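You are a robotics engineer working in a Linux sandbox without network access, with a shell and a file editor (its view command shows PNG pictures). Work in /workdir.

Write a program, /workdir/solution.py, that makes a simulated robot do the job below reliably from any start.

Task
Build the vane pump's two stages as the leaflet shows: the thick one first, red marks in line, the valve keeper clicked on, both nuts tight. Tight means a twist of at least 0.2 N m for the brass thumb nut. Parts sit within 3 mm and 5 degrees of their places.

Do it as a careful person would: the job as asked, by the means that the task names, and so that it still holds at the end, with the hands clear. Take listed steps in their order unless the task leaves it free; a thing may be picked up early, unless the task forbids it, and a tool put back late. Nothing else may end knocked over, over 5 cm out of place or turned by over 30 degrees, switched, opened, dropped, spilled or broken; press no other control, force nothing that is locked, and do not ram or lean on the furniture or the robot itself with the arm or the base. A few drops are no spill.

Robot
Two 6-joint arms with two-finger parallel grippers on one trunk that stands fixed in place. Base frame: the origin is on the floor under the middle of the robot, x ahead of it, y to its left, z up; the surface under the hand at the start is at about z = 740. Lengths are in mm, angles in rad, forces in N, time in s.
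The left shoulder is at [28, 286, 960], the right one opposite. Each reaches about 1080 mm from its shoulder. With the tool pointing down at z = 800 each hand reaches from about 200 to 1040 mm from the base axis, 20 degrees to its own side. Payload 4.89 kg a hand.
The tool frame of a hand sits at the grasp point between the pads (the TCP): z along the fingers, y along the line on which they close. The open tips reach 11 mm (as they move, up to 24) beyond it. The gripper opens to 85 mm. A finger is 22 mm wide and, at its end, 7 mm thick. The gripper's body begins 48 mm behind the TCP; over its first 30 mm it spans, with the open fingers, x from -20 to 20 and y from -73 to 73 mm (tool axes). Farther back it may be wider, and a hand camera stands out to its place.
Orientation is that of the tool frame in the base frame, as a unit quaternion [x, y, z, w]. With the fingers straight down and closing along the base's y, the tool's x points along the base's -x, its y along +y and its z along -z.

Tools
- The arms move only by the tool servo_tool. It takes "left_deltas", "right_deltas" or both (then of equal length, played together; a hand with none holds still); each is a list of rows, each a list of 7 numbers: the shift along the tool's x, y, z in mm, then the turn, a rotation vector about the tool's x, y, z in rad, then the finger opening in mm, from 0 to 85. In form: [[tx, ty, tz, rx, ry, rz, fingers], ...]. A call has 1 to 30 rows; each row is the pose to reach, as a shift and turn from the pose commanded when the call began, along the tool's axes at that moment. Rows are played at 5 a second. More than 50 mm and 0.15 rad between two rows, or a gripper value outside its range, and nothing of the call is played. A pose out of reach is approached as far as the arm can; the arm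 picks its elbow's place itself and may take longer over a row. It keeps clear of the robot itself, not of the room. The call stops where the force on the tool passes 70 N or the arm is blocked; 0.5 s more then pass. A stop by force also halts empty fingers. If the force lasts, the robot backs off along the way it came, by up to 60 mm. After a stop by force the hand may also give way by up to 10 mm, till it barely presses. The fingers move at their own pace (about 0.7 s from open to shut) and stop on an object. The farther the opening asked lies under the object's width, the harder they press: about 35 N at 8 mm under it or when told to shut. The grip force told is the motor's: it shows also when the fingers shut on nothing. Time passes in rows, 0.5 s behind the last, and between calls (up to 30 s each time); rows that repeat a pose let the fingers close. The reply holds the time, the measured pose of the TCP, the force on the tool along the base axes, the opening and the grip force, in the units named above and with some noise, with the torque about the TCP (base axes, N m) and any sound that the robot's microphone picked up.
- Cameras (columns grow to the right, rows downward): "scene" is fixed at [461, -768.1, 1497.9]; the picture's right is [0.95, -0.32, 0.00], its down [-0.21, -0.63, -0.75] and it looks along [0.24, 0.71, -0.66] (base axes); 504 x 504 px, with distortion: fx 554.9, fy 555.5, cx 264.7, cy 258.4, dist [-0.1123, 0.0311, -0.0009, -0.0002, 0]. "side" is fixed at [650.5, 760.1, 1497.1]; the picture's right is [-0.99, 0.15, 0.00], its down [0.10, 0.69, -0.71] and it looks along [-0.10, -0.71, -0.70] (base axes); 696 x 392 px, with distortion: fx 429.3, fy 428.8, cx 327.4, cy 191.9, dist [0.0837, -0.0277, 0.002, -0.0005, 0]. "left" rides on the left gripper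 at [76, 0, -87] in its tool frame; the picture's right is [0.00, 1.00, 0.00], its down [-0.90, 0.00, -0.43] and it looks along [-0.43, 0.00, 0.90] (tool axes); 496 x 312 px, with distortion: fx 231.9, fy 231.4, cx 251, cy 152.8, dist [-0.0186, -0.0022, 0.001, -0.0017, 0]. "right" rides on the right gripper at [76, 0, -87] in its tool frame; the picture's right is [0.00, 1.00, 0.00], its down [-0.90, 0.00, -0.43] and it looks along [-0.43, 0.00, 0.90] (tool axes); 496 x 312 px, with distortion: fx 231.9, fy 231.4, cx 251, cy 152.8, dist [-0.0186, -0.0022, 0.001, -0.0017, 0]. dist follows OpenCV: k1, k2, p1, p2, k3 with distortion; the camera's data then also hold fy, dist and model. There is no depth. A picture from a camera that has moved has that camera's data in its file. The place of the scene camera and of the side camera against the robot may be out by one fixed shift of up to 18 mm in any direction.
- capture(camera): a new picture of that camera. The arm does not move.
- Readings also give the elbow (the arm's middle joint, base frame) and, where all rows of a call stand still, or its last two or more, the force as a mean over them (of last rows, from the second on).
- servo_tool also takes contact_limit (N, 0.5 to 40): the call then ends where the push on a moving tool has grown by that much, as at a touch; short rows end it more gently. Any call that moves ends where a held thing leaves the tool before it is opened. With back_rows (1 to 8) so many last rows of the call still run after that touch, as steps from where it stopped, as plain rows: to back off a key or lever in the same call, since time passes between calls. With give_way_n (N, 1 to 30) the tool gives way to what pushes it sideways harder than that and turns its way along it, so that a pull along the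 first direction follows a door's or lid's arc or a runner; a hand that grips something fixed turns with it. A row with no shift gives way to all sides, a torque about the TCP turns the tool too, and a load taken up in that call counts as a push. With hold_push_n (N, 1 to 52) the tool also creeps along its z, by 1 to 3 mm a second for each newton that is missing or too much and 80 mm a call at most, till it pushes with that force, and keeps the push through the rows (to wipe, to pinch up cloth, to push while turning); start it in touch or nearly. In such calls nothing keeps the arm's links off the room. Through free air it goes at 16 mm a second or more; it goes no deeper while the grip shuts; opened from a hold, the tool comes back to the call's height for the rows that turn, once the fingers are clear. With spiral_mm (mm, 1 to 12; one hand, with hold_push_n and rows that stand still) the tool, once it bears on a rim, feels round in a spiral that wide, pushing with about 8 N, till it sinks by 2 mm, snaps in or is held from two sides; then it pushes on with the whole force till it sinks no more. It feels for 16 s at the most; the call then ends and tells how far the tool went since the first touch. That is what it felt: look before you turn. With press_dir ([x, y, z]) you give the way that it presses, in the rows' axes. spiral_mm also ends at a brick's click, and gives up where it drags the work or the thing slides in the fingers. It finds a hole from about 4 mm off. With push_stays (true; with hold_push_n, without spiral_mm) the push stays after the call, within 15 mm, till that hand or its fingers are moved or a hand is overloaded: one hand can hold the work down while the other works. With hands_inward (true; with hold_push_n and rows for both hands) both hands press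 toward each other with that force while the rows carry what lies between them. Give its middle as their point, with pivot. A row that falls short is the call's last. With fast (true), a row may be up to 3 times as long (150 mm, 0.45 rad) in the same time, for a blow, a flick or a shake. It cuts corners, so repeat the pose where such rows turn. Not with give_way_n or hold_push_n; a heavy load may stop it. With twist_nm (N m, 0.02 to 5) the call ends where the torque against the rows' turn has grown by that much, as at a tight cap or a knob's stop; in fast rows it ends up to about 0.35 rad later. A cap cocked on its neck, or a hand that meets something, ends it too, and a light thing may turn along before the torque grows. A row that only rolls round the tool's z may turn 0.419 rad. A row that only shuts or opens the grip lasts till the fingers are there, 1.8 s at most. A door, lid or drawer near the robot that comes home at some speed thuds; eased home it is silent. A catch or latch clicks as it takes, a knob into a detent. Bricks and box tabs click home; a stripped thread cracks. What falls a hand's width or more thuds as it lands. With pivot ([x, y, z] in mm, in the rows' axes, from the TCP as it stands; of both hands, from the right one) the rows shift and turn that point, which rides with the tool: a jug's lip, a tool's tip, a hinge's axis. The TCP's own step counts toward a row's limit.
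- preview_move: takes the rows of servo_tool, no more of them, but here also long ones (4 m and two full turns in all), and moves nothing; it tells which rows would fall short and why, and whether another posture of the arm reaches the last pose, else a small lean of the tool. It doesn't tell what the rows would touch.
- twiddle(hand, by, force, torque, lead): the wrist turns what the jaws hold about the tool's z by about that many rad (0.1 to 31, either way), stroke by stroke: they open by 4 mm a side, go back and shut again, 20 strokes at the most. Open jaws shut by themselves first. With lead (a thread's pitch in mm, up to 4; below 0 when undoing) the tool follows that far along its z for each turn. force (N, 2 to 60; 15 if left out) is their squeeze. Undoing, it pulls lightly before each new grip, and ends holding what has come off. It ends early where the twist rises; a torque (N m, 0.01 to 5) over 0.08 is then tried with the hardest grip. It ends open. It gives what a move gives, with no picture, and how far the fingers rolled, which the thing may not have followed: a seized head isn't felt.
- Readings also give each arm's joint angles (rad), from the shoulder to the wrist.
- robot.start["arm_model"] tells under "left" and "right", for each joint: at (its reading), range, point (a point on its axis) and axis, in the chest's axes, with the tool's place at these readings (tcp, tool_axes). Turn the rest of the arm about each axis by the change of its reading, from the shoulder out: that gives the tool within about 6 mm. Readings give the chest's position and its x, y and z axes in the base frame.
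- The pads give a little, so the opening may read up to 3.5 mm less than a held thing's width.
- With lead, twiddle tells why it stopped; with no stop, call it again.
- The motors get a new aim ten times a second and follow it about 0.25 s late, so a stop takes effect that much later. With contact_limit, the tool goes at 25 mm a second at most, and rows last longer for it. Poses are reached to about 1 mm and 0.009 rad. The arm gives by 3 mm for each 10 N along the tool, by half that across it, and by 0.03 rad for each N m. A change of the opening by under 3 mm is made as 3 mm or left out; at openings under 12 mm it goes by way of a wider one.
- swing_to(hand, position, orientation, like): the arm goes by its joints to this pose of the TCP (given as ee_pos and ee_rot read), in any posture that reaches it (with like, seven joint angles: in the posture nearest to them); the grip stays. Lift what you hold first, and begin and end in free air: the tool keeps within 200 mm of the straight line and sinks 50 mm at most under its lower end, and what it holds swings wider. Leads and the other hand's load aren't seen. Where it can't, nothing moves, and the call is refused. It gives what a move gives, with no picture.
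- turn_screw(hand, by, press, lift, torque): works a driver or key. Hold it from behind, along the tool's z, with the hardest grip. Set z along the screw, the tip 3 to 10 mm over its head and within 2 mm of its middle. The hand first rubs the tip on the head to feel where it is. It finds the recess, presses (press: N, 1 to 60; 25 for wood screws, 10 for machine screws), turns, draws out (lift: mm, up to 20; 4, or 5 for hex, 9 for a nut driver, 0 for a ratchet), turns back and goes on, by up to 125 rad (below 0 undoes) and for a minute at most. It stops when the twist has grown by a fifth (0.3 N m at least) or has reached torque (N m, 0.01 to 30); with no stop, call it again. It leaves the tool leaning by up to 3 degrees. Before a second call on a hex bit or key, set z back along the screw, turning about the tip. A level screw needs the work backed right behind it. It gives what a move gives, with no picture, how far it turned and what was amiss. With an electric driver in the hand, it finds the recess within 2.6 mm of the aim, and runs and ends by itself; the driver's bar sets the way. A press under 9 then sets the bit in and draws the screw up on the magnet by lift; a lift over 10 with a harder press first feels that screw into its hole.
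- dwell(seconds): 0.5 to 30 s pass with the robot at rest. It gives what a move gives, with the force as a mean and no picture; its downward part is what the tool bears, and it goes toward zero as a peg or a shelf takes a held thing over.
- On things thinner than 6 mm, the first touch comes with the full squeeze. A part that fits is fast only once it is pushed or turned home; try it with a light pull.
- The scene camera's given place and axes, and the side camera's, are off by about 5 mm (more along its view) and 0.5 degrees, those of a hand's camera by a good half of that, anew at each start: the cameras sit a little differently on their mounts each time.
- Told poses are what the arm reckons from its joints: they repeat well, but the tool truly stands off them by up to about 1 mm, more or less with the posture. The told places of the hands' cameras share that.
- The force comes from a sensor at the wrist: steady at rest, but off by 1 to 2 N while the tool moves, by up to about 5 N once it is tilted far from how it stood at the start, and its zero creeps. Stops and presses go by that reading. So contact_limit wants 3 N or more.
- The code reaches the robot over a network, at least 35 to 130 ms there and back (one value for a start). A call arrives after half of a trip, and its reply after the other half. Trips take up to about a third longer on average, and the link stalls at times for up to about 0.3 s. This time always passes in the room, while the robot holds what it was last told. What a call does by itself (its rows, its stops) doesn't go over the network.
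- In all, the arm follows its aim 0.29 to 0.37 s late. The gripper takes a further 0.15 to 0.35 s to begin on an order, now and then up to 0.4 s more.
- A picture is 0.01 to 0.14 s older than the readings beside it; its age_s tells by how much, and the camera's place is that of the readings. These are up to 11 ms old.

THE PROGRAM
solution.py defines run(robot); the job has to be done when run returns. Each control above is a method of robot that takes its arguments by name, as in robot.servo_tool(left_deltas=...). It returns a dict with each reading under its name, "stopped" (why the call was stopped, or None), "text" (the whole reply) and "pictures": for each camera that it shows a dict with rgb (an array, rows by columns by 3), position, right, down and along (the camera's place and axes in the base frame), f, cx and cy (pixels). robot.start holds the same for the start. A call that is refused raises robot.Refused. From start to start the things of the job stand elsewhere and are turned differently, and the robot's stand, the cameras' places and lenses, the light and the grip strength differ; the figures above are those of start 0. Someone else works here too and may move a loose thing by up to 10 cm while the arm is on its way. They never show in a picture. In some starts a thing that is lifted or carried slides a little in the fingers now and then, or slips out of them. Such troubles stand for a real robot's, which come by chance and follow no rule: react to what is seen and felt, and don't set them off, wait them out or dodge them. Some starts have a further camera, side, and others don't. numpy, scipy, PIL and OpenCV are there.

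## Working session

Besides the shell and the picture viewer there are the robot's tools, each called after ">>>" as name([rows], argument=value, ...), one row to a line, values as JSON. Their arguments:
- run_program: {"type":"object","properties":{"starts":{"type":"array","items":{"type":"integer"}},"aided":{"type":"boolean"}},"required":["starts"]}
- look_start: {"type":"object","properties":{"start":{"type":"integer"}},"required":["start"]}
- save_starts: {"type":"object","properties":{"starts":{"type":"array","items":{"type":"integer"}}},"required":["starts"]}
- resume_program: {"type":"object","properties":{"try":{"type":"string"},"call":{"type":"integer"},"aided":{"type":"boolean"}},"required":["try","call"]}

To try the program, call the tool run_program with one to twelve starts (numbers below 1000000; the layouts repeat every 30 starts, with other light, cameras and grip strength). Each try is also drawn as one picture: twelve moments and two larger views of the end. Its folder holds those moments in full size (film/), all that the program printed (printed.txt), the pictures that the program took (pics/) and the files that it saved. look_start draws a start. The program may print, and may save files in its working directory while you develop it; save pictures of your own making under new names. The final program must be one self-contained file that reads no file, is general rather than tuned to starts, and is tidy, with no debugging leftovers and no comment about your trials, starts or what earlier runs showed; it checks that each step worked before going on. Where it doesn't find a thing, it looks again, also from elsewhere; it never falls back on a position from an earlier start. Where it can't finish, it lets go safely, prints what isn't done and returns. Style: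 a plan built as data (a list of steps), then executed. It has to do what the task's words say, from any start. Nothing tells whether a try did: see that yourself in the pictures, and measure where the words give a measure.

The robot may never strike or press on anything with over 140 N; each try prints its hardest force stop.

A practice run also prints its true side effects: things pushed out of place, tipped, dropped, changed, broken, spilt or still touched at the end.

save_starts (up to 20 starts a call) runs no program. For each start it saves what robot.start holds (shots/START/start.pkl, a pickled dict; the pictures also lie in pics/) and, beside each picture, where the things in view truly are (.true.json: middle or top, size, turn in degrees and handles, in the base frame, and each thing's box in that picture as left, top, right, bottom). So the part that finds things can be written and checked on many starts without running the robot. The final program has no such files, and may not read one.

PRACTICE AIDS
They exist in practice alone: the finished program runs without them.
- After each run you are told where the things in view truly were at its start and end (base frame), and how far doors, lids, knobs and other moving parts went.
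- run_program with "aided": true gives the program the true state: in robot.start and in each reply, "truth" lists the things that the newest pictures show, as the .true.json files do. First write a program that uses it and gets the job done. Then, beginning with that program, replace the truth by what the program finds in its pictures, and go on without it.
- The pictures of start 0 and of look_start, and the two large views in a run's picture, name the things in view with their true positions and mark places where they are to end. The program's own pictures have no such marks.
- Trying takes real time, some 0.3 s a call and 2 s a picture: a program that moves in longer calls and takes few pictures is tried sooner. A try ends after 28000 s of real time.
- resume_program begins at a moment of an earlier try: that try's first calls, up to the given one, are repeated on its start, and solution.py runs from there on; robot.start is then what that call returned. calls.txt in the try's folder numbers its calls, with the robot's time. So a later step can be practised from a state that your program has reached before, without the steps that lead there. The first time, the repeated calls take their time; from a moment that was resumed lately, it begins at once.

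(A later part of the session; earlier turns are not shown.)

```bash
cd /workdir; cat src/30_parts.py src/35_search.py
```

```text
# ---------------------------------------------------------------- the pump and its parts
# The pump's frame lies on the table under the housing: x toward the inlet port, the red marks at -y.

STUD, STUD_TOP, SHAFT_Y, SHAFT_TOP, PIN_Y, PORT_X, BED_TOP = 36.0, 138.0, 3.5, 91.0, -17.0, 82.0, 10.0


class Colour(NamedTuple):
    """A hue and its spread in degrees with its least strength; or, with no hue, a grey."""
    hue: float = None
    spread: float = 0.0
    strength: float = 0.0
    darkest: float = 0.0
    brightest: float = 9.0


GREY, BLACK, WHITE = Colour(), Colour(brightest=0.7), Colour(darkest=1.4)
RED, BROWN, BRASS = Colour(3, 7, 0.5), Colour(18, 7, 0.35), Colour(47, 12, 0.35)
GREEN, TEAL, BLUE = Colour(138, 14, 0.25), Colour(190, 18, 0.13), Colour(215, 14, 0.4)


class Kind(NamedTuple):
    """A sort of thing: its looks, the turn after which it looks the same, the heights it may stand at
    and the turns about x and y by which it may have fallen over."""
    name: str
    shape: Shape
    colour: Colour
    period: float = 0.0
    floors: tuple = (0,)
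    falls: tuple = ()
    marked: bool = False

    @property
    def alike(self):
        """The turns about its axis after which it looks the same from above."""
        return [turn(yaw * Z) for yaw in np.arange(0, 6.2, self.period or np.pi / 6)]

    @property
    def turns(self):
        """Those of them that make no difference to the pump."""
        return self.alike[:1] if self.marked else self.alike

    @property
    def reversible(self):
        """Whether it is the same either way up."""
        return all(abs(about_x) < 2.5 for about_x, _ in self.falls)


ON_SIDE, ON_EDGE, UPSIDE_DOWN = (np.pi / 2, 0), (0, np.pi / 2), (np.pi, 0)


def toppled(*angles):
    """The falls of a round part whose ends differ."""
    return *((sign * angle, 0) for angle in angles for sign in (1, -1)), UPSIDE_DOWN


def plate(height, hole, *more):
    return Shape((Solid(46, 29, 16, 0, height), *more),
                 (disc(3.7, 0, height, STUD), disc(3.7, 0, height, -STUD), hole))


def rotor(height):
    return Shape((disc(17.9, 0, height),), (Solid(4, 5.5, 3.2, 0, height),),
                 (block(7.8, 20, -3, 3, 0, height), block(-20, -7.8, -3, 3, 0, height)))


def ring(radius, bore, height, *more):
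    return Shape((disc(radius, max([0] + [solid.z1 for solid in more]), height), *more), (disc(bore, 0, height),))


PUMP = Kind("pump base", Shape(
    (Solid(120, 55, 1, BED_TOP - 0.1, BED_TOP, 15), Solid(50, 29, 16, BED_TOP, 28), disc(14, BED_TOP, 30, PORT_X),
     block(50, 70, -8, 8, BED_TOP, 24.5),
     disc(2.9, 28, STUD_TOP, STUD), disc(2.9, 28, STUD_TOP, -STUD), Solid(3.5, 5, 2.5, 28, SHAFT_TOP, 0, SHAFT_Y)),
    (disc(9, BED_TOP, 30, PORT_X), block(-55, 55, -50.2, -35.8, BED_TOP, BED_TOP + 0.3))), TEAL, 2 * np.pi)
MARGIN = Kind("leaflet's lower margin", Shape((block(-210, 210, -5, 5, 0, 3),)), WHITE, np.pi)
LEAFLET = Shape((block(-225, 225, -4, 8, 0, 300),))
NEXT_WORKPLACE = Shape((block(488, 700, -250, 300, 0, 45), block(506, 700, -250, 300, 45, 72)))
VANE_BLOCK = Kind("vane block", Shape((block(-85, 85, -25, 25, 0, 14),),
                                      tuple(block(x - 7, x + 7, -3.5, 3.5, 8, 14) for x in (-60, -20, 20, 60))), GREY, np.pi)
BAFFLE_REST = Shape((block(-40, 40, -25, 25, 0, 3), *(block(x - 3.5, x + 3.5, -25, 25, 3, 14) for x in (-24, 24))))

THICK_STATOR = Kind("thick stator", plate(26, disc(22, 0, 26)), GREY, np.pi, falls=(ON_SIDE,), marked=True)
THIN_STATOR = Kind("thin stator", plate(18, disc(22, 0, 18)), GREY, np.pi, falls=(ON_SIDE,), marked=True)
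MIDDLE_PLATE = Kind("middle plate", plate(10, disc(6.25, 0, 10, 0, SHAFT_Y)), BLACK, 2 * np.pi)
END_PLATE = Kind("end plate", plate(12, disc(6.25, 0, 12, 0, SHAFT_Y), disc(2.5, 12, 30, 0, PIN_Y)), GREY, 2 * np.pi,
                 falls=((-2.75, 0),))
BAFFLE = Kind("oil baffle", Shape((Solid(49, 22, 8, 0, 4),), (disc(3.7, 0, 4, STUD), disc(3.7, 0, 4, -STUD))),
              BLUE, np.pi, (14, 0))
THICK_ROTOR = Kind("thick rotor", rotor(25.6), GREY, np.pi, falls=(ON_SIDE, ON_EDGE))
THIN_ROTOR = Kind("thin rotor", rotor(17.6), GREY, np.pi, falls=(ON_SIDE, ON_EDGE))
LONG_VANE = Kind("long vane", Shape((block(-6, 6, -2.5, 2.5, 0, 25),)), BROWN, np.pi, (8, 0), (ON_SIDE, ON_EDGE))
SHORT_VANE = Kind("short vane", Shape((block(-6, 6, -2.5, 2.5, 0, 17),)), BROWN, np.pi, falls=(ON_SIDE, ON_EDGE))
VALVE = Kind("exhaust valve", ring(6, 3, 11, disc(9.5, 0, 2.5)), GREEN, falls=toppled(1.94))
KEEPER = Kind("valve keeper", Shape((disc(6.9, 0, 10.6), disc(5.6, 10.6, 12)), (disc(3, 0, 0.1),)), RED, falls=toppled(np.pi / 2))
SLEEVE = Kind("spacer sleeve", ring(7, 3.8, 26), GREY, falls=(ON_SIDE,))
NUT = Kind("thumb nut", ring(12.8, 3.1, 16, disc(6.5, 0, 5)), BRASS, falls=toppled(0.66, np.pi / 2))
STRAINER = Kind("inlet strainer", ring(11, 6.7, 30, disc(8, 0, 20)), BRASS, falls=toppled(1.43))
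KINDS = (THICK_STATOR, THIN_STATOR, MIDDLE_PLATE, END_PLATE, BAFFLE, THICK_ROTOR, THIN_ROTOR,
         LONG_VANE, SHORT_VANE, VALVE, KEEPER, SLEEVE, NUT, STRAINER)


# ---------------------------------------------------------------- searching the table

def likeness(tint, colour):
    """From 0 to 1, how well tints suit a colour: a hue in degrees with its least strength, or a grey."""
    strength = norm(tint[..., :2], axis=-1)
    if colour.hue is None:
        plain = (2 - strength / 0.14).clip(0, 1)
        return plain * (1 - np.maximum(colour.darkest - tint[..., 2], tint[..., 2] - colour.brightest) / 0.3).clip(0, 1)
    off = abs(wrap(np.arctan2(tint[..., 1], tint[..., 0]) - np.radians(colour.hue)))
    return (strength / colour.strength * 1.5 - 0.5).clip(0, 1) * (2 - off / np.radians(colour.spread)).clip(0, 1)


def from_above(views, grid, colour):
    """The views laid onto a level grid of points: two layers for the edges' run and one for the colour."""
    total, weight = np.zeros((*grid.shape[:2], 3), np.float32), np.full(grid.shape[:2], 1e-9, np.float32)
    for view in views:
        coarse = grid[::8, ::8]
        shown = np.argwhere(view.inside(view.project(coarse)) & (norm(coarse - view.eye, axis=2) < 1.8 * (view.eye[2] - TABLE)))
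        if len(shown) == 0:
            continue
        patch = tuple(slice(max(0, 8 * low - 8), 8 * high + 8) for low, high in zip(shown.min(0), shown.max(0)))
        pixels = view.project(grid[patch]).astype(np.float32)
        by_x, by_y = np.gradient(pixels.view(np.complex64)[..., 0])
        straight, mirrored = (by_x - 1j * by_y).conj(), -(by_x + 1j * by_y)
        trust = sample(view.open_sight, pixels) * abs((by_x.conj() * by_y).imag)
        run = np.ascontiguousarray(sample(view.grain_of_edges, pixels)).view(np.complex64)[..., 0]
        laid = straight ** 2 * run + 2 * straight * mirrored * abs(run) + mirrored ** 2 * run.conj()
        laid *= abs(run) / (abs(laid) + 1e-9)
        total[patch] += np.dstack([laid.real, laid.imag, sample(likeness(view.tint, colour), pixels)]) * trust[..., None]
        weight[patch] += trust
    return cv2.GaussianBlur(total / weight[..., None], (0, 0), 0.7)


@cache
def stencil(kind, yaw, step):
    """What from_above shows of a part's top face."""
    shape, half = kind.shape, int(kind.shape.radius / step) + 5
    layers = np.zeros((2 * half + 1, 2 * half + 1, 3), np.float32)
    rims = [rim for rim in shape.rims if abs(rim[0].z1 - shape.solids[0].z1) < 1]
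    axes = turn(yaw * Z)[:2, :2]
    points, outward = (np.vstack([rim[k] for rim in rims]) @ axes.T for k in (1, 2))
    angle = 2 * np.arctan2(outward[:, 1], outward[:, 0])
    cells = np.round(points / step).astype(int) + half
    np.add.at(layers, tuple(cells.T), np.c_[-np.cos(angle), -np.sin(angle), 0 * angle] / len(angle))
    grid = np.dstack(np.mgrid[-half:half + 1, -half:half + 1]) * step @ axes
    face, around = shape.on_top(grid), abs(shape.solids[0].across(grid) - 3.5 * step) < step
    layers[..., 2] = 0.4 * (face / face.sum() - around / around.sum() * 0.5 * (kind.colour.hue is not None))
    return layers


def search(views, kind, floor, middle, span, count=40):
    """The likeliest places of a part on a level floor, within span of the middle."""
    radius = kind.shape.radius
    step = float(np.clip(radius / 25, 1.2, 4))
    margin = stencil(kind, 0.0, step).shape[0] // 2
    axes = [centre + step * np.arange(-int(wide / step) - margin, int(wide / step) + margin + 1)
            for centre, wide in zip(middle, np.broadcast_to(span, 2))]
    grid = np.stack(np.meshgrid(*axes, floor + kind.shape.solids[0].z1, indexing="ij"), -1)[:, :, 0]
    layers = from_above(views, grid, kind.colour)
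    yaws = np.linspace(0, kind.period, int(kind.period * radius / step / 1.7) + 1, endpoint=False)
    best = best_yaw = -1
    for yaw in yaws:
        score = cv2.matchTemplate(layers, stencil(kind, yaw, step), cv2.TM_CCORR)
        best, best_yaw = np.maximum(best, score), np.where(score > best, yaw, best_yaw)
    peaks = np.argwhere(best == ndimage.maximum_filter(best, int(min(radius, 20) / step) * 2 + 1))
    peaks = peaks[np.argsort(-best[tuple(peaks.T)])[:count]]
    return [Body(kind.shape, placed(*grid[row + margin, column + margin, :2], floor, best_yaw[row, column]))
            for row, column in peaks]


@dataclass(eq=False)
class Part:
    """A loose part as it was seen, and how sure that is."""
    kind: Kind
    body: Body
    merit: float


def redness(view, body):
    """How much redder than the rest of that wall a stator is where its mark belongs."""
    wall = body.shape.solids[0]
    points = carry(body.pose, [[(x, -wall.b, share * wall.z1) for share in (0.3, 0.5, 0.7)] for x in range(-12, 13)])
    red = sample(view.tint, view.project(points))[..., 0].mean(1)
    return red[8:-8].max() - np.median(red)


def judge(views, kind, body, others, free=ON_TABLE, reaches=(3, 2, 1.5, 1.5), most=4):
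    """Fits a guess to the nearest views that show it."""
    shown = [(view, view.sees(body.face, others)) for view in views]
    shown = sorted((pair for pair in shown if pair[1].mean() > 0.6), key=lambda pair: norm(pair[0].eye - body.middle))[:most]
    if not shown:
        return Part(kind, body, 0.0)
    views = [view for view, _ in shown]
    body = refine(views, body, free, others, reaches)
    colour = np.mean([likeness(sample(view.tint, view.project(body.face[seen])), kind.colour).mean() for view, seen in shown])
    return Part(kind, body, match(views, body, others) * min(1, colour / 0.7))


@cache
def rests(kind):
    """Each pose in which a part may lie on a floor at the origin, with the outline to search for."""
    found = [(np.eye(4), kind)]
    for fall in kind.falls:
        skin = carry(turn((*fall, 0)), kind.shape.skin)
        rest = shift(*-(skin.min(0) + np.ptp(skin, axis=0) * (0.5, 0.5, 0))) @ turn((*fall, 0))
        level = np.ptp(skin[:, 2]) * (0.65 if kind.shape.round and fall != UPSIDE_DOWN else 1)
        outlines = []
        for solid in kind.shape.solids:
            skin = carry(rest, wall(solid))[:, :2]
            half = np.ptp(skin, axis=0) / 2
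            corner = np.clip(solid.r * abs(rest[2, 2]), 0.5, half.min())
            outlines.append(Solid(*half, corner, 0, level - 0.1 * len(outlines), *(skin.min(0) + half)))
        narrow = np.where(abs(rest[:2, 2]) > 0.5, 1, 0.4)
        stripes = [outlines[0]._replace(a=outlines[0].a * narrow[0], b=outlines[0].b * narrow[1], r=0.5)]
        looks = Shape(tuple(outlines), tuple(stripes * bool(kind.shape.round and abs(rest[2, 2]) < 0.5)))
        found.append((rest, Kind(kind.name, looks, kind.colour, np.pi)))
    return found


def guesses(views, kind, decks, middle, span, fallen=True):
    """Runs of likely poses, the best first: one for each way that the part may lie and each floor."""
    overhang = 0.6 * kind.shape.radius * fallen
    for rest, looks in rests(kind)[:None if fallen else 1]:
        for floor, deck in [(TABLE + floor, None) for floor in looks.floors] + [(deck.deck, deck) for deck in decks]:
            low, high = np.subtract(middle[:2], span), np.add(middle[:2], span)
            if deck:
                low = np.maximum(low, deck.skin[:, :2].min(0) - overhang)
                high = np.minimum(high, deck.skin[:, :2].max(0) + overhang)
            if (low < high).all():
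                yield [Body(kind.shape, body.pose @ rest) for body in search(views, looks, floor, (low + high) / 2, (high - low) / 2)
                       if not deck or deck.beside(body.middle) < overhang]


def core(body):
    return 0.55 * body.middle + 0.45 * body.skin


def buried(body, others):
    """Whether a body's core would lie inside or under one of the others."""
    points = core(body)
    return any(other.distance(points) < 40 and other.hides(points, body.middle + 1000 * Z).mean() > 0.25 for other in others)


def overlap(first, second):
    """Whether a body would lie inside or under another one, or round it."""
    return buried(first, [second]) or (buried(second, [first]) and first.distance(core(second)) < 0)


def take_stock(views, kinds, decks, others, middle, span, fallen=False, taken=(), least=0.25):
    """The loose parts within span of the middle, where no room is taken. The big ones claim theirs first."""
    stock = []

    def free(body):
        return not (any(overlap(body, other) for other in (*taken, *(part.body for part in stock))) or buried(body, others))

    for smallest, biggest in ((40, 100), (15, 40), (0, 15)):
        seen = [judge(views, kind, body, others) for kind in kinds if smallest < kind.shape.radius <= biggest
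                for bodies in guesses(views, kind, decks, middle, span, fallen)
                for body in itertools.islice(filter(free, bodies), 6)]
        for part in sorted(seen, key=lambda part: -part.merit):
            if part.merit > least and free(part.body):
                stock.append(part)
    return stock


def cover(view, kind, body):
    """How well a body's silhouette and the patch of its colour there cover each other, from 0 to 1."""
    middle, mask = view.project(body.middle), np.zeros((96, 96), np.uint8)
    zoom = 33 / max(abs(view.project(body.skin) - middle).max(), 1)
    for solid in body.shape.solids:
        pixels = (view.project(carry(body.pose, wall(solid))) - middle) * zoom + 48
        cv2.fillConvexPoly(mask, cv2.convexHull(pixels.round().astype(np.int32)), 1)
    pixels = (np.dstack(np.mgrid[:96, :96][::-1]) - 48) / zoom + middle
    patch, sight = likeness(sample(view.tint, pixels), kind.colour), sample(view.open_sight, pixels)
    return (np.minimum(patch, mask) * sight).sum() / ((np.maximum(patch, mask) * sight).sum() + 1)


def identify(views, part, handicaps, decks, others):
    """The best reading of what lies at a part's place, and its lead over any quite different one.

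    Each kind that it may be has its handicap, and level poses go before leaning ones.
    """
    scores = {}

    def consider(kind, body, twist=np.zeros(6), free=ON_TABLE):
        body = Body(body.shape, nudged(body.pose, twist, body.middle))
        seen = judge(views, kind, body, others, free, (5, 4, 3, 2, 1.5, 1.5), len(views))
        covered = np.mean([cover(view, kind, seen.body) for view in views]) if views and kind.colour.hue else 0
        scores[seen] = seen.merit + 1.5 * covered - handicaps[kind] - 0.06 * (free is ANY_WAY) - buried(seen.body, others)

    def leading(count):
        return sorted(scores, key=scores.get, reverse=True)[:count]

    def differs(seen):
        along = seen.body.pose[:3, 2] @ best.body.pose[:3, 2]
        return seen.kind != best.kind or (abs(along) if best.kind.reversible else along) < 0.8

    consider(part.kind, part.body)
    for kind in handicaps:
        for bodies in guesses(views, kind, decks, part.body.middle, 20):
            for body in itertools.islice((body for body in bodies[:3] if not buried(body, others)), 2):
                for yaw in np.arange(6 if abs(body.pose[2, 2]) < 0.9 else 1) * np.pi / 6:
                    consider(kind, body, np.r_[0, 0, 0, yaw * Z])
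    for seen, twist in itertools.product(leading(4), freedom((5 * X, -5 * X, 5 * Y, -5 * Y)).T):
        consider(seen.kind, seen.body, twist)
    for seen in leading(5):
        consider(seen.kind, seen.body, free=ANY_WAY)
    for seen, rise in itertools.product(leading(2), (-6, 0, 6)):
        consider(seen.kind, Body(seen.kind.shape, raised(seen.body.pose, rise)), free=ANY_WAY)
    best, = leading(1)
    return best, scores[best] - max((scores[seen] for seen in scores if differs(seen)), default=0)
```

```bash
cd /workdir; cat src/40_hand.py src/50_plan.py
```

```text
# ---------------------------------------------------------------- the arms

CAMERA = shift(76.3, 0, -87.3) @ turn(-0.445 * Y) @ turn(np.pi / 2 * Z)


class Posture(NamedTuple):
    """The way from shoulder to wrist, the arm's heading, the last joint's angle and the places of the wrist's joints."""
    stretch: float
    heading: float
    roll: float
    joints: np.ndarray


class Slipped(Exception):
    """The part has left the fingers."""


class Hand:
    """One arm with its gripper and its camera."""

    def __init__(self, robot, side):
        self.robot, self.side = robot, side
        self.sign = 1 if side == "left" else -1
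        self.root = np.add(robot.start["chest position"], robot.start["arm_model"][side]["point"][0])
        self.mount, self.frame = np.eye(4), np.eye(4)
        self.held = None
        self.read(robot.start)
        self.asked = min(self.opening, 85.0)
        self.rest = shift(350, 450 * self.sign, 1050) @ DOWN

    def read(self, reply, aim=None):
        """Takes in a reply. The pose aimed at is finer than the reading, as long as the two agree."""
        side = self.side
        self.pose = shift(*reply[f"{side}_ee_pos"])
        self.pose[:3, :3] = Rotation.from_quat(reply[f"{side}_ee_rot"]).as_matrix()
        self.pose = self.frame @ self.pose
        if aim is not None and np.less(apart(aim, self.pose), (2, 0.015)).all():
            self.pose = aim
        self.opening = reply[f"{side}_grip_width"]
        if self.held and self.opening < self.asked + 2:
            self.held = None
            raise Slipped
        return reply

    @property
    def place(self):
        return self.pose[:3, 3]

    def posture(self, pose):
        """What a tool pose asks of the arm."""
        wrist = carry(pose, -242 * Z) - self.root
        heading = np.arctan2(wrist[1], wrist[0]) + self.sign * np.arcsin(min(1, 133.5 / norm(wrist[:2])))
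        across = np.array([-np.sin(heading), np.cos(heading), 0])
        outward = unit(np.cross(pose[:3, 2], across))
        knuckle = wrist - 100 * outward
        forearm = knuckle - across * (wrist @ across)
        roll = np.arctan2(np.cross(outward, pose[:3, 0]) @ pose[:3, 2], -outward @ pose[:3, 0])
        return Posture(norm(forearm), heading, roll, self.root + [wrist, knuckle, forearm])

    def reaches(self, pose):
        posture = self.posture(pose)
        return 230 < posture.stretch < 802 and abs(posture.roll) < 2.85 and posture.joints[:, 2].min() > TABLE + 100

    def play(self, poses, opening=None, **options):
        """One servo call through the given poses."""
        self.asked = self.asked if opening is None else float(np.clip(opening, 0, 85))
        steps = [inv(self.pose) @ pose for pose in poses]
        rows = [[*step[:3, 3].tolist(), *turn_of(step).tolist(), self.asked] for step in steps]
        reply = self.robot.servo_tool(**{f"{self.side}_deltas": rows}, **options)
        return self.read(reply, None if reply["stopped"] or "hold_push_n" in options else poses[-1])

    def line(self, start, goal, stride):
        """Poses along a straight line; the tool turns the way that keeps the last joint in its range."""
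        before, after = self.posture(start), self.posture(goal)
        swing = after.heading + after.roll - before.heading - before.roll
        rest = turn_of(inv(turn(swing * Z) @ start) @ goal)
        way = goal[:3, 3] - start[:3, 3]
        count = int(max(norm(way) / stride, (abs(swing) + norm(rest)) / 0.135)) + 1
        poses = []
        for share in np.arange(1, count + 1) / count:
            pose = turn(share * swing * Z) @ start @ turn(share * rest)
            pose[:3, 3] = start[:3, 3] + share * way
            poses.append(pose)
        return poses

    def move(self, *goals, opening=None, stride=40.0, rest=1, **options):
        """Goes through the goals in straight lines. Tells why it stopped short, or None."""
        poses = [self.pose]
        for goal in goals:
            poses += self.line(poses[-1], goal, stride)
        poses = poses[1:] + poses[-1:] * rest
        while poses:
            poses[:1] = self.line(self.pose, poses[0], 45)
            turned = np.cumsum([norm(turn_of(inv(a) @ b)) for a, b in zip([self.pose] + poses, poses)])
            count = min(30, (turned < 2.4).sum())
            stopped = self.play(poses[:count], opening, **options)["stopped"]
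            if stopped or np.greater(apart(self.pose, poses[count - 1]), (6, 0.05)).any():
                return stopped or "fell short"
            poses = poses[count:]
        return None

    def grip(self, opening):
        self.play([self.pose] * 3, opening)

    def look(self):
        view = View(self, self.robot.capture(camera=self.side)["pictures"][self.side])
        self.pose = view.tool
        return view


# ---------------------------------------------------------------- the plan

class Grip(NamedTuple):
    """How a part is held: its width between the pads and the tips' place over its foot."""
    width: float
    tips: float
    aside: float = 0.0
    lean: float = 0.0


GRIPS = {
    THICK_STATOR: Grip(58, 15), THIN_STATOR: Grip(58, 6), MIDDLE_PLATE: Grip(58, 2), END_PLATE: Grip(58, 2),
    THICK_ROTOR: Grip(35.5, 17), THIN_ROTOR: Grip(35.5, 9),
    LONG_VANE: Grip(5, 17, 3.2, -0.035), SHORT_VANE: Grip(5, 9, 3.2, -0.035),
    VALVE: Grip(12, 4), KEEPER: Grip(14, 3), SLEEVE: Grip(14, 12), BAFFLE: Grip(44, -0.5),
    NUT: Grip(25.5, 5), STRAINER: Grip(22, 23),
}


class Step(NamedTuple):
    """A part, its seat in the pump's frame, the height where it meets its guide, and what finishes it.

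    The hand brings it to short mm over the seat. It rests there, or, in a stator's bore, slides the rest.
    """
    kind: Kind
    seat: tuple
    entry: float
    short: float = 0.0
    finish: str = None


PLAN = [
    Step(THICK_STATOR, (0, 0, 28), STUD_TOP),
    Step(THICK_ROTOR, (0, SHAFT_Y, 28), SHAFT_TOP, 10.5),
    Step(LONG_VANE, (14.3, SHAFT_Y, 28), 54, 11),
    Step(LONG_VANE, (-14.3, SHAFT_Y, 28), 54, 11),
    Step(MIDDLE_PLATE, (0, 0, 54), STUD_TOP),
    Step(THIN_STATOR, (0, 0, 64), STUD_TOP),
    Step(THIN_ROTOR, (0, SHAFT_Y, 64), SHAFT_TOP, 10.5),
    Step(SHORT_VANE, (14.3, SHAFT_Y, 64), 82, 11),
    Step(SHORT_VANE, (-14.3, SHAFT_Y, 64), 82, 11),
    Step(END_PLATE, (0, 0, 82), STUD_TOP),
    Step(VALVE, (0, PIN_Y, 94), 112),
    Step(KEEPER, (0, PIN_Y, 105), 112, 2, "click"),
    Step(SLEEVE, (STUD, 0, 94), STUD_TOP),
    Step(SLEEVE, (-STUD, 0, 94), STUD_TOP),
    Step(BAFFLE, (0, 0, 120), STUD_TOP),
    Step(NUT, (STUD, 0, 124), STUD_TOP, 6, "tighten"),
    Step(NUT, (-STUD, 0, 124), STUD_TOP, 6, "tighten"),
    Step(STRAINER, (PORT_X, 0, 10), 30),
]
TIGHT, FIRM, PITCH = 0.3, 0.4, 1.0
```

```bash
cd /workdir; sed -n 1,340p src/60_job.py
```

```text
# ---------------------------------------------------------------- getting about

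class Stuck(Exception):
    """The work can't go on."""


class Bench:
    """The two hands, what is known to stand on the table, and the ways round it."""

    def __init__(self, robot):
        self.robot = robot
        self.hands = [Hand(robot, side) for side in ("left", "right")]
        self.busy = self.hands[0]
        self.pump = self.leaflet = None
        self.holders, self.fitted, self.stock = [], [], []

    @property
    def fixtures(self):
        if not self.pump:
            return []
        return [self.pump, self.leaflet, Body(NEXT_WORKPLACE, self.pump.pose), *self.holders, *self.fitted]

    def wanted(self, kind):
        """How many parts of a kind are still to be fitted."""
        return sum(step.kind == kind for step in PLAN[len(self.fitted):])

    def obstacles(self, but=None):
        return self.fixtures + [part.body for part in self.stock if part is not but]

    @property
    def decks(self):
        """The level faces on which a part may come to lie, each as a body of its own."""
        stack = [body for body in self.fitted if body.shape.radius > 40]
        loose = [part.body for part in self.stock if part.kind.shape.radius > 40 and part.body.pose[2, 2] > 0.99]
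        return [Body(Shape((solid,)), body.pose) for body in (self.pump, *self.holders, *stack[-1:], *loose)
                for solid in body.shape.solids if min(solid.a, solid.b) > 7]

    def hands_for(self, place):
        """Both hands, first the one on whose side of the pump a place lies; near the middle, the one at work."""
        return self.hands if place[1] + 40 * self.busy.sign > self.pump.pose[1, 3] else self.hands[::-1]

    def clearance(self, hand, pose):
        """The tool's height at which the hand and its load pass over the loose parts and the studs."""
        shapes = (gripper(round(hand.opening)), hand.held) if hand.held else (gripper(85), jaws(0))
        points = carry(pose, np.vstack([shape.skin for shape in shapes]))
        over_pump = norm(points[:, :2] - self.pump.pose[:2, 3], axis=1) < 90 if self.pump else True
        return pose[2, 3] + (TABLE + np.where(over_pump, STUD_TOP + 12, 48 if hand.held else 88) - points[:, 2]).max()

    def hop(self, hand, corners):
        """Poses through the corners, raised as far as what lies under them asks."""
        poses = corners[:1] + [pose for a, b in zip(corners, corners[1:]) for pose in hand.line(a, b, 35)]
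        needs = np.array([self.clearance(hand, pose) for pose in poses])
        needs = np.maximum(needs[:-1], needs[1:])
        needs[0], needs[-1] = max(needs[0], corners[0][2, 3]), max(needs[-1], corners[-1][2, 3])
        heights = np.minimum(np.maximum.accumulate(needs), np.maximum.accumulate(needs[::-1])[::-1])
        way = [corners[0]]
        for start, end, height in zip(poses, poses[1:], heights):
            way += [at_height(start, height)] * int(abs(height - way[-1][2, 3]) > 6) + [at_height(end, height)]
        return way[1:]

    def route(self, hand, goal):
        """Up, across and down; with a detour where the leaflet is in the way or the arm can't follow."""
        detours = [[]]
        for back in (0, 80, -80, 160, 260):
            corners = [shift(-back) @ plumb(pose) for pose in (hand.pose, goal)]
            detours += [corners[:1], corners[1:], corners]

        def room(way):
            if any(not 230 < hand.posture(pose).stretch < 812 for pose in way[:-1]):
                return -1
            return min([15] + [Body(gripper(85), pose).gap([self.leaflet], 15) for pose in way[1:-1] if self.leaflet])

        ways, rooms = [], []
        for detour in detours:
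            ways.append(self.hop(hand, [hand.pose, *detour, goal]))
            rooms.append(room(ways[-1]))
            if rooms[-1] >= 15:
                break
        return ways[np.argmax(rooms)] + [goal]

    def park(self, hand):
        if apart(hand.pose, hand.rest)[0] > 20:
            hand.move(*self.route(hand, hand.rest))

    def travel(self, hand, goal, opening=None):
        """Brings a hand to a pose in free air, with the other one out of the way. Tells whether it got there."""
        self.park(next(other for other in self.hands if other is not hand))
        self.busy = hand
        for _ in range(2):
            low = self.clearance(hand, hand.pose) - hand.place[2]
            if opening is not None and abs(opening - hand.opening) > 3 and low > 0:
                hand.move(raised(hand.pose, low), rest=0)
            if not hand.move(*self.route(hand, goal), opening=opening, rest=2):
                break
            hand.move(raised(hand.pose, 40))
        return np.less(apart(hand.pose, goal), (4, 0.04)).all()

    def can_stand(self, hand, pose):
        return hand.reaches(pose) and Body(gripper(85), pose).gap(self.fixtures, 12) >= 12

    def look_from(self, hand, pose):
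        self.travel(hand, pose, 85)
        return hand.look()

    def can_see(self, hand, pose, points):
        hidden = [body.hides(points + Z, carry(pose, CAMERA[:3, 3])) for body in self.fixtures]
        return np.any(hidden, axis=0).mean() < 0.25 and self.can_stand(hand, pose)


# ---------------------------------------------------------------- finding things

SEEN, SURE = 0.27, 0.35
HIGH_STANDS = [placed(0, 0, height, yaw) @ shift(*offset) @ DOWN for height in (90, 150) for yaw in (0, 0.8, -0.8, 1.6, -1.6)
               for offset in ((0, 65), (0, -65), (55, 0), (-70, 0))]
LOW_STANDS = [placed(0, 0, height, yaw) @ shift(80 - height) @ turn(-0.6 * Y) @ DOWN for height in (55, 90)
              for yaw in (-2.3, -0.8, 0.8, 2.3, 1.6, 0, -1.6)]


class Lookout(Bench):
    """Finds the pump and the loose parts."""

    def __init__(self, robot):
        super().__init__(robot)
        self.overview, self.blanks = [], []

    def find_pump(self):
        views = [View(hand, self.robot.start["pictures"][hand.side]) for hand in self.hands]
        for hand, x, y in ((None, 0, 0), *((hand, x, 120 * hand.sign) for x in (560, 700) for hand in self.hands)):
            if hand:
                views = [self.look_from(hand, shift(x, y, 1070) @ DOWN)]
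            fits = [(match([view], body), body) for guess in search(views, PUMP, TABLE, (650, 0), (350, 450), 2)
                    for view in views for body in [refine([view], guess, reaches=(5, 4, 3, 2, 1.5))]]
            merit, pump = max(fits, key=lambda fit: fit[0])
            if merit > 0.33:
                self.pump = pump
                return self.find_leaflet(views)
        raise Stuck("the pump's base was not found")

    def find_leaflet(self, views):
        margin = search(views, MARGIN, TABLE, carry(self.pump.pose, 200 * Y)[:2], (100, 200), 1)[0].pose
        if margin[:3, 1] @ self.pump.pose[:3, 1] < 0:
            margin = margin @ turn(np.pi * Z)
        self.leaflet = Body(LEAFLET, margin @ shift(0, -5) @ turn(-0.49 * X))

    def calibrate(self, hand, first):
        """Learns the camera's mount from the pump's base, and makes the arms agree on where that is."""
        x, y = self.pump.pose[:2, 3]
        views = [self.look_from(hand, placed(x, y, TABLE + 175, yaw) @ turn(lean * Y) @ DOWN)
                 for yaw, lean in ((0, 0), (0, 0.45), (0, -0.6), (np.pi / 2, 0), (-np.pi / 2, 0))]
        seen = refine(views, self.pump, freedom((5 * X, 5 * Y, Z), (0.1 * Z,)),
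                      reaches=(10, 8, 6, 4, 3, 2, 1.5, 1.5, 1.2), calibrate=True)
        if match(views, seen) < 0.4:
            raise Stuck(f"the {hand.side} camera does not show the pump's base well")
        if first:
            self.pump = Body(seen.shape, at_height(seen.pose, TABLE))
        hand.frame = self.pump.pose @ inv(seen.pose)
        hand.pose = views[-1].tool

    def survey(self, hand, ahead):
        """Views from a grid over the hand's side of the table; where the hand can't stand, from farther back."""
        x, y = self.pump.pose[:2, 3]
        rows, views = np.arange(x + ahead, 360, -140), []
        for index, aside in enumerate((110, 300) if hand.sign > 0 else (-60, -240, -420)):
            for row in rows[::-(-1) ** index]:
                poses = (shift(row - back, y + aside, TABLE + 195) @ DOWN for back in (0, 30, 60))
                pose = next((pose for pose in poses if self.can_stand(hand, pose)), None)
                views += [] if pose is None else [self.look_from(hand, pose)]
        return views

    def get_ready(self):
        """Finds the pump, the leaflet, the loose parts and their holders."""
        self.find_pump()
        views = self.overview
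        for hand in self.hands[::-1]:
            self.calibrate(hand, first=not views)
            views += self.survey(hand, 80)
        self.find_leaflet(views)
        middle, span = self.pump.pose[:2, 3] + (10, -50), (320, 540)
        self.holders = [part.body for part in take_stock(views, [VANE_BLOCK], [], self.fixtures, middle, span)[:1]]
        self.stock = take_stock(views, KINDS, self.decks[:1], self.fixtures, middle, span)
        self.holders += [Body(BAFFLE_REST, at_height(part.body.pose, TABLE)) for part in self.stock
                         if part.kind == BAFFLE and part.body.pose[2, 3] > TABLE + 12]
        log("holders", [b.pose[:3, 3] for b in self.holders], len(self.stock))

    def seek(self, kind, afresh=False):
        """Searches the table for parts of a kind, however they lie, and adds them to the stock.

        It looks for what has changed since the overview; or afresh, from other places, and no finding rules a place out.
        """
        self.robot.note("everywhere", name=kind.name, afresh=afresh)
        if afresh:
            views = [view for hand in self.hands for view in self.survey(hand, 150)]
            self.blanks, taken = [], []
        else:
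            earlier = self.overview[::1 if self.busy is self.overview[0].hand else -1]
            views = [self.look_from(view.hand, view.tool) for view in earlier]
            for view, before in zip(views, earlier):
                view.forget(before)
            taken = [part.body for part in self.stock if part.merit > SURE]
        for view in views:
            view.overlook([self.pump, *self.fitted])
        middle = self.pump.pose[:2, 3] + (-50, -50)
        seen = take_stock(views, [kind], self.decks, self.fixtures, middle, (380, 600), True, taken, 0.25 if afresh else 0.12)
        seen = [part for part in seen if all(norm(part.body.middle - blank) > 10 for blank in self.blanks)][:4]
        log("seek", afresh, [(part.body.middle, round(part.merit, 2), tilt_of(part.body)) for part in seen], truth_all(kind))
        self.stock += seen

    def look_at(self, body, count, stands=HIGH_STANDS, known=()):
        """Views of a body from different sides, as many as can be had."""
        views, points = [], body.face
        place = np.array([*body.middle[:2], points[:, 2].mean()])
        for hand, stand in itertools.product(self.hands_for(place), stands):
            pose = shift(*place) @ stand
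            sight = unit(carry(pose, CAMERA[:3, 3]) - place)
            if all(norm(sight - unit(view.eye - place)) > 0.35 for view in views) and self.can_see(hand, pose, points):
                views.append(self.look_from(hand, pose))
                views[-1].overlook(known)
                if len(views) == count:
                    break
        return views

    def handicaps(self, part):
        """The kinds that a part may be. One whose parts are all known to be elsewhere is least likely."""
        handicaps = {part.kind: 0}
        for kind in KINDS:
            wanted = self.wanted(kind)
            known = sum(other.kind == kind and other.merit > SURE and not overlap(part.body, other.body) for other in self.stock)
            if wanted and kind.colour == part.kind.colour and 0.7 < kind.shape.radius / part.kind.shape.radius < 1.4:
                handicaps.setdefault(kind, 0.05 if known < wanted else 0.2)
        return handicaps

    def inspect(self, part):
        """Puts what really lies at a part's place into the stock in its stead. Returns it if it is of that kind."""
        self.stock = [other for other in self.stock if other is not part]
        self.robot.note("inspect", name=part.kind.name, pose=part.body.pose)
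        handicaps, known = self.handicaps(part), [self.pump, *self.fitted]
        views = self.look_at(part.body, 3, HIGH_STANDS, known)
        seen, lead = identify(views, part, handicaps, self.decks, self.fixtures)
        log("inspect", seen.kind.name, round(seen.merit, 2), tilt_of(seen.body), seen.body.middle, "lead", round(lead, 2), truth_of(None, seen.kind, seen.body))
        if seen.merit > 0.15 and lead < 0.1 and seen.kind.shape.radius < 40:
            self.robot.note("closer", name=part.kind.name, pose=seen.body.pose)
            views += self.look_at(seen.body, 4, LOW_STANDS, known)
            seen, lead = identify(views, seen, handicaps, self.decks, self.fixtures)
            log("inspect", seen.kind.name, round(seen.merit, 2), tilt_of(seen.body), seen.body.middle, "closer", len(views) - 3, round(lead, 2), truth_of(None, seen.kind, seen.body))
        if seen.merit > SEEN:
            self.stock = [other for other in self.stock if other.kind.colour != seen.kind.colour
                          or other.kind not in handicaps or not overlap(seen.body, other.body)] + [seen]
            if seen.kind == part.kind:
                return seen
        self.blanks.append(part.body.middle)
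        return None

    def find(self, kind):
        """A loose part of a kind, seen from close by. Where none is left, the table is searched."""
        for attempt in range(3):
            if attempt:
                self.seek(kind, afresh=attempt > 1)
            while parts := [part for part in self.stock if part.kind == kind]:
                if seen := self.inspect(max(parts, key=lambda part: part.merit)):
                    self.stock = [part for part in self.stock if part.kind != kind or part.merit > SEEN]
                    return seen
        raise Stuck(f"no {kind.name} was found")

    def read_mark(self, part):
        """Turns a stator's frame so that its red mark lies at -y. Tells whether that is sure."""
        plain = []
        for side in sorted((part.body.pose @ spin for spin in part.kind.alike), key=lambda side: -side[0, 1]):
            level, wall = placed(*side[:3, 3], yaw_of(side)), carry(side, [(x, -29.5, 9) for x in (-12, 0, 12)])
            stands = ((hand, level @ placed(0, -out, height, np.pi / 2 + yaw) @ DOWN) for hand in self.hands_for(side[:3, 3])
                      for out, height in ((70, 110), (40, 90), (110, 190)) for yaw in (0, 0.5, -0.5))
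            stand = next((stand for stand in stands if self.can_see(*stand, wall)), None)
            if stand is None:
                continue
            view = self.look_from(*stand)
            seen = judge([view], part.kind, Body(part.kind.shape, side), self.fixtures)
            log("mark", round(seen.merit, 2), round(redness(view, seen.body), 2))
            if seen.merit < 0.3:
                return False
            if redness(view, seen.body) > 0.25:
                part.body = Body(part.kind.shape, side)
                return True
            plain.append(side)
        if len(plain) == 1:
            part.body = Body(part.kind.shape, plain[0] @ turn(np.pi * Z))
        return len(plain) == 1


# ---------------------------------------------------------------- choosing a grip

class Hold(NamedTuple):
    """A way to move a part: the tool in the part's frame, the width gripped, the part's pose before and after."""
    cost: float
    hand: Hand
    tool: np.ndarray
    width: float
    start: np.ndarray
    end: np.ndarray
    to_seat: bool = False


NO_HOLD = Hold(np.inf, None, None, None, None, None)
SPARE, AWKWARD = 8, 30


def pinch(tips, lean, width):
    """The tool's pose with its finger tips at a point, leaning about y; the camera is on the side of -x."""
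    return shift(*tips) @ turn(lean * Y) @ DOWN @ shift(0, 0, -tip_reach(width))


def pinch_frames(part):
    """Frames on the part whose y is a line that the fingers can close along, and whose z points up."""
    x, y, z = part.body.pose[:3, :3].T
    if part.kind.shape.round and (abs(z[2]) < 0.95 or not part.kind.period):
        x = unit(np.cross(z, Z)) if abs(z[2]) < 0.999 else x
        axes = [turn(spin * z)[:3, :3] @ x for spin in np.arange(6) * np.pi / 6] if abs(z[2]) > 0.95 else [x, z]
    else:
        axes = [x, y, z]
    for axis in (sign * axis for axis in axes if abs(axis[2]) < 0.55 for sign in (1, -1)):
        ahead = unit(np.cross(axis, Z))
        frame = facing(ahead, np.cross(ahead, axis))
        skin = carry(inv(frame), part.body.skin)
        if np.ptp(skin[:, 1]) < 70:
            yield frame @ shift(*(skin.min(0) + skin.max(0)) / 2)


def bite(skin, up, lean, aside, tipping):
    """The finger tips' best place on a part, and how far the pads then reach over it.

    The part's skin and the way up are given in a pinch frame. The tips clear the floor, also once the part is tipped about y.
    """
    half = skin[:, 1].max()
    touched = skin[abs(skin[:, 1]) > half - 0.8] * (1, 0, 1)
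    patch = touched.min(0) + np.ptp(touched, axis=0) * np.mgrid[0:1:5j, 0:1, 0:1:5j].reshape(3, -1).T
    across, _, back = turn(lean * Y)[:3, :3].T
    steps = np.mgrid[-24:24:0.4, 0:1, -8:24:0.4].reshape(3, -1).T
    tips = patch.mean(0) + aside * X - 3 * back + steps
    depth = np.minimum(11 - abs((patch - tips[:, None]) @ across), (patch - tips[:, None]) @ back).max(1)
    for way, margin in ((up, 0.4), (carry(turn(-tipping * Y), Z), -0.6)):
```

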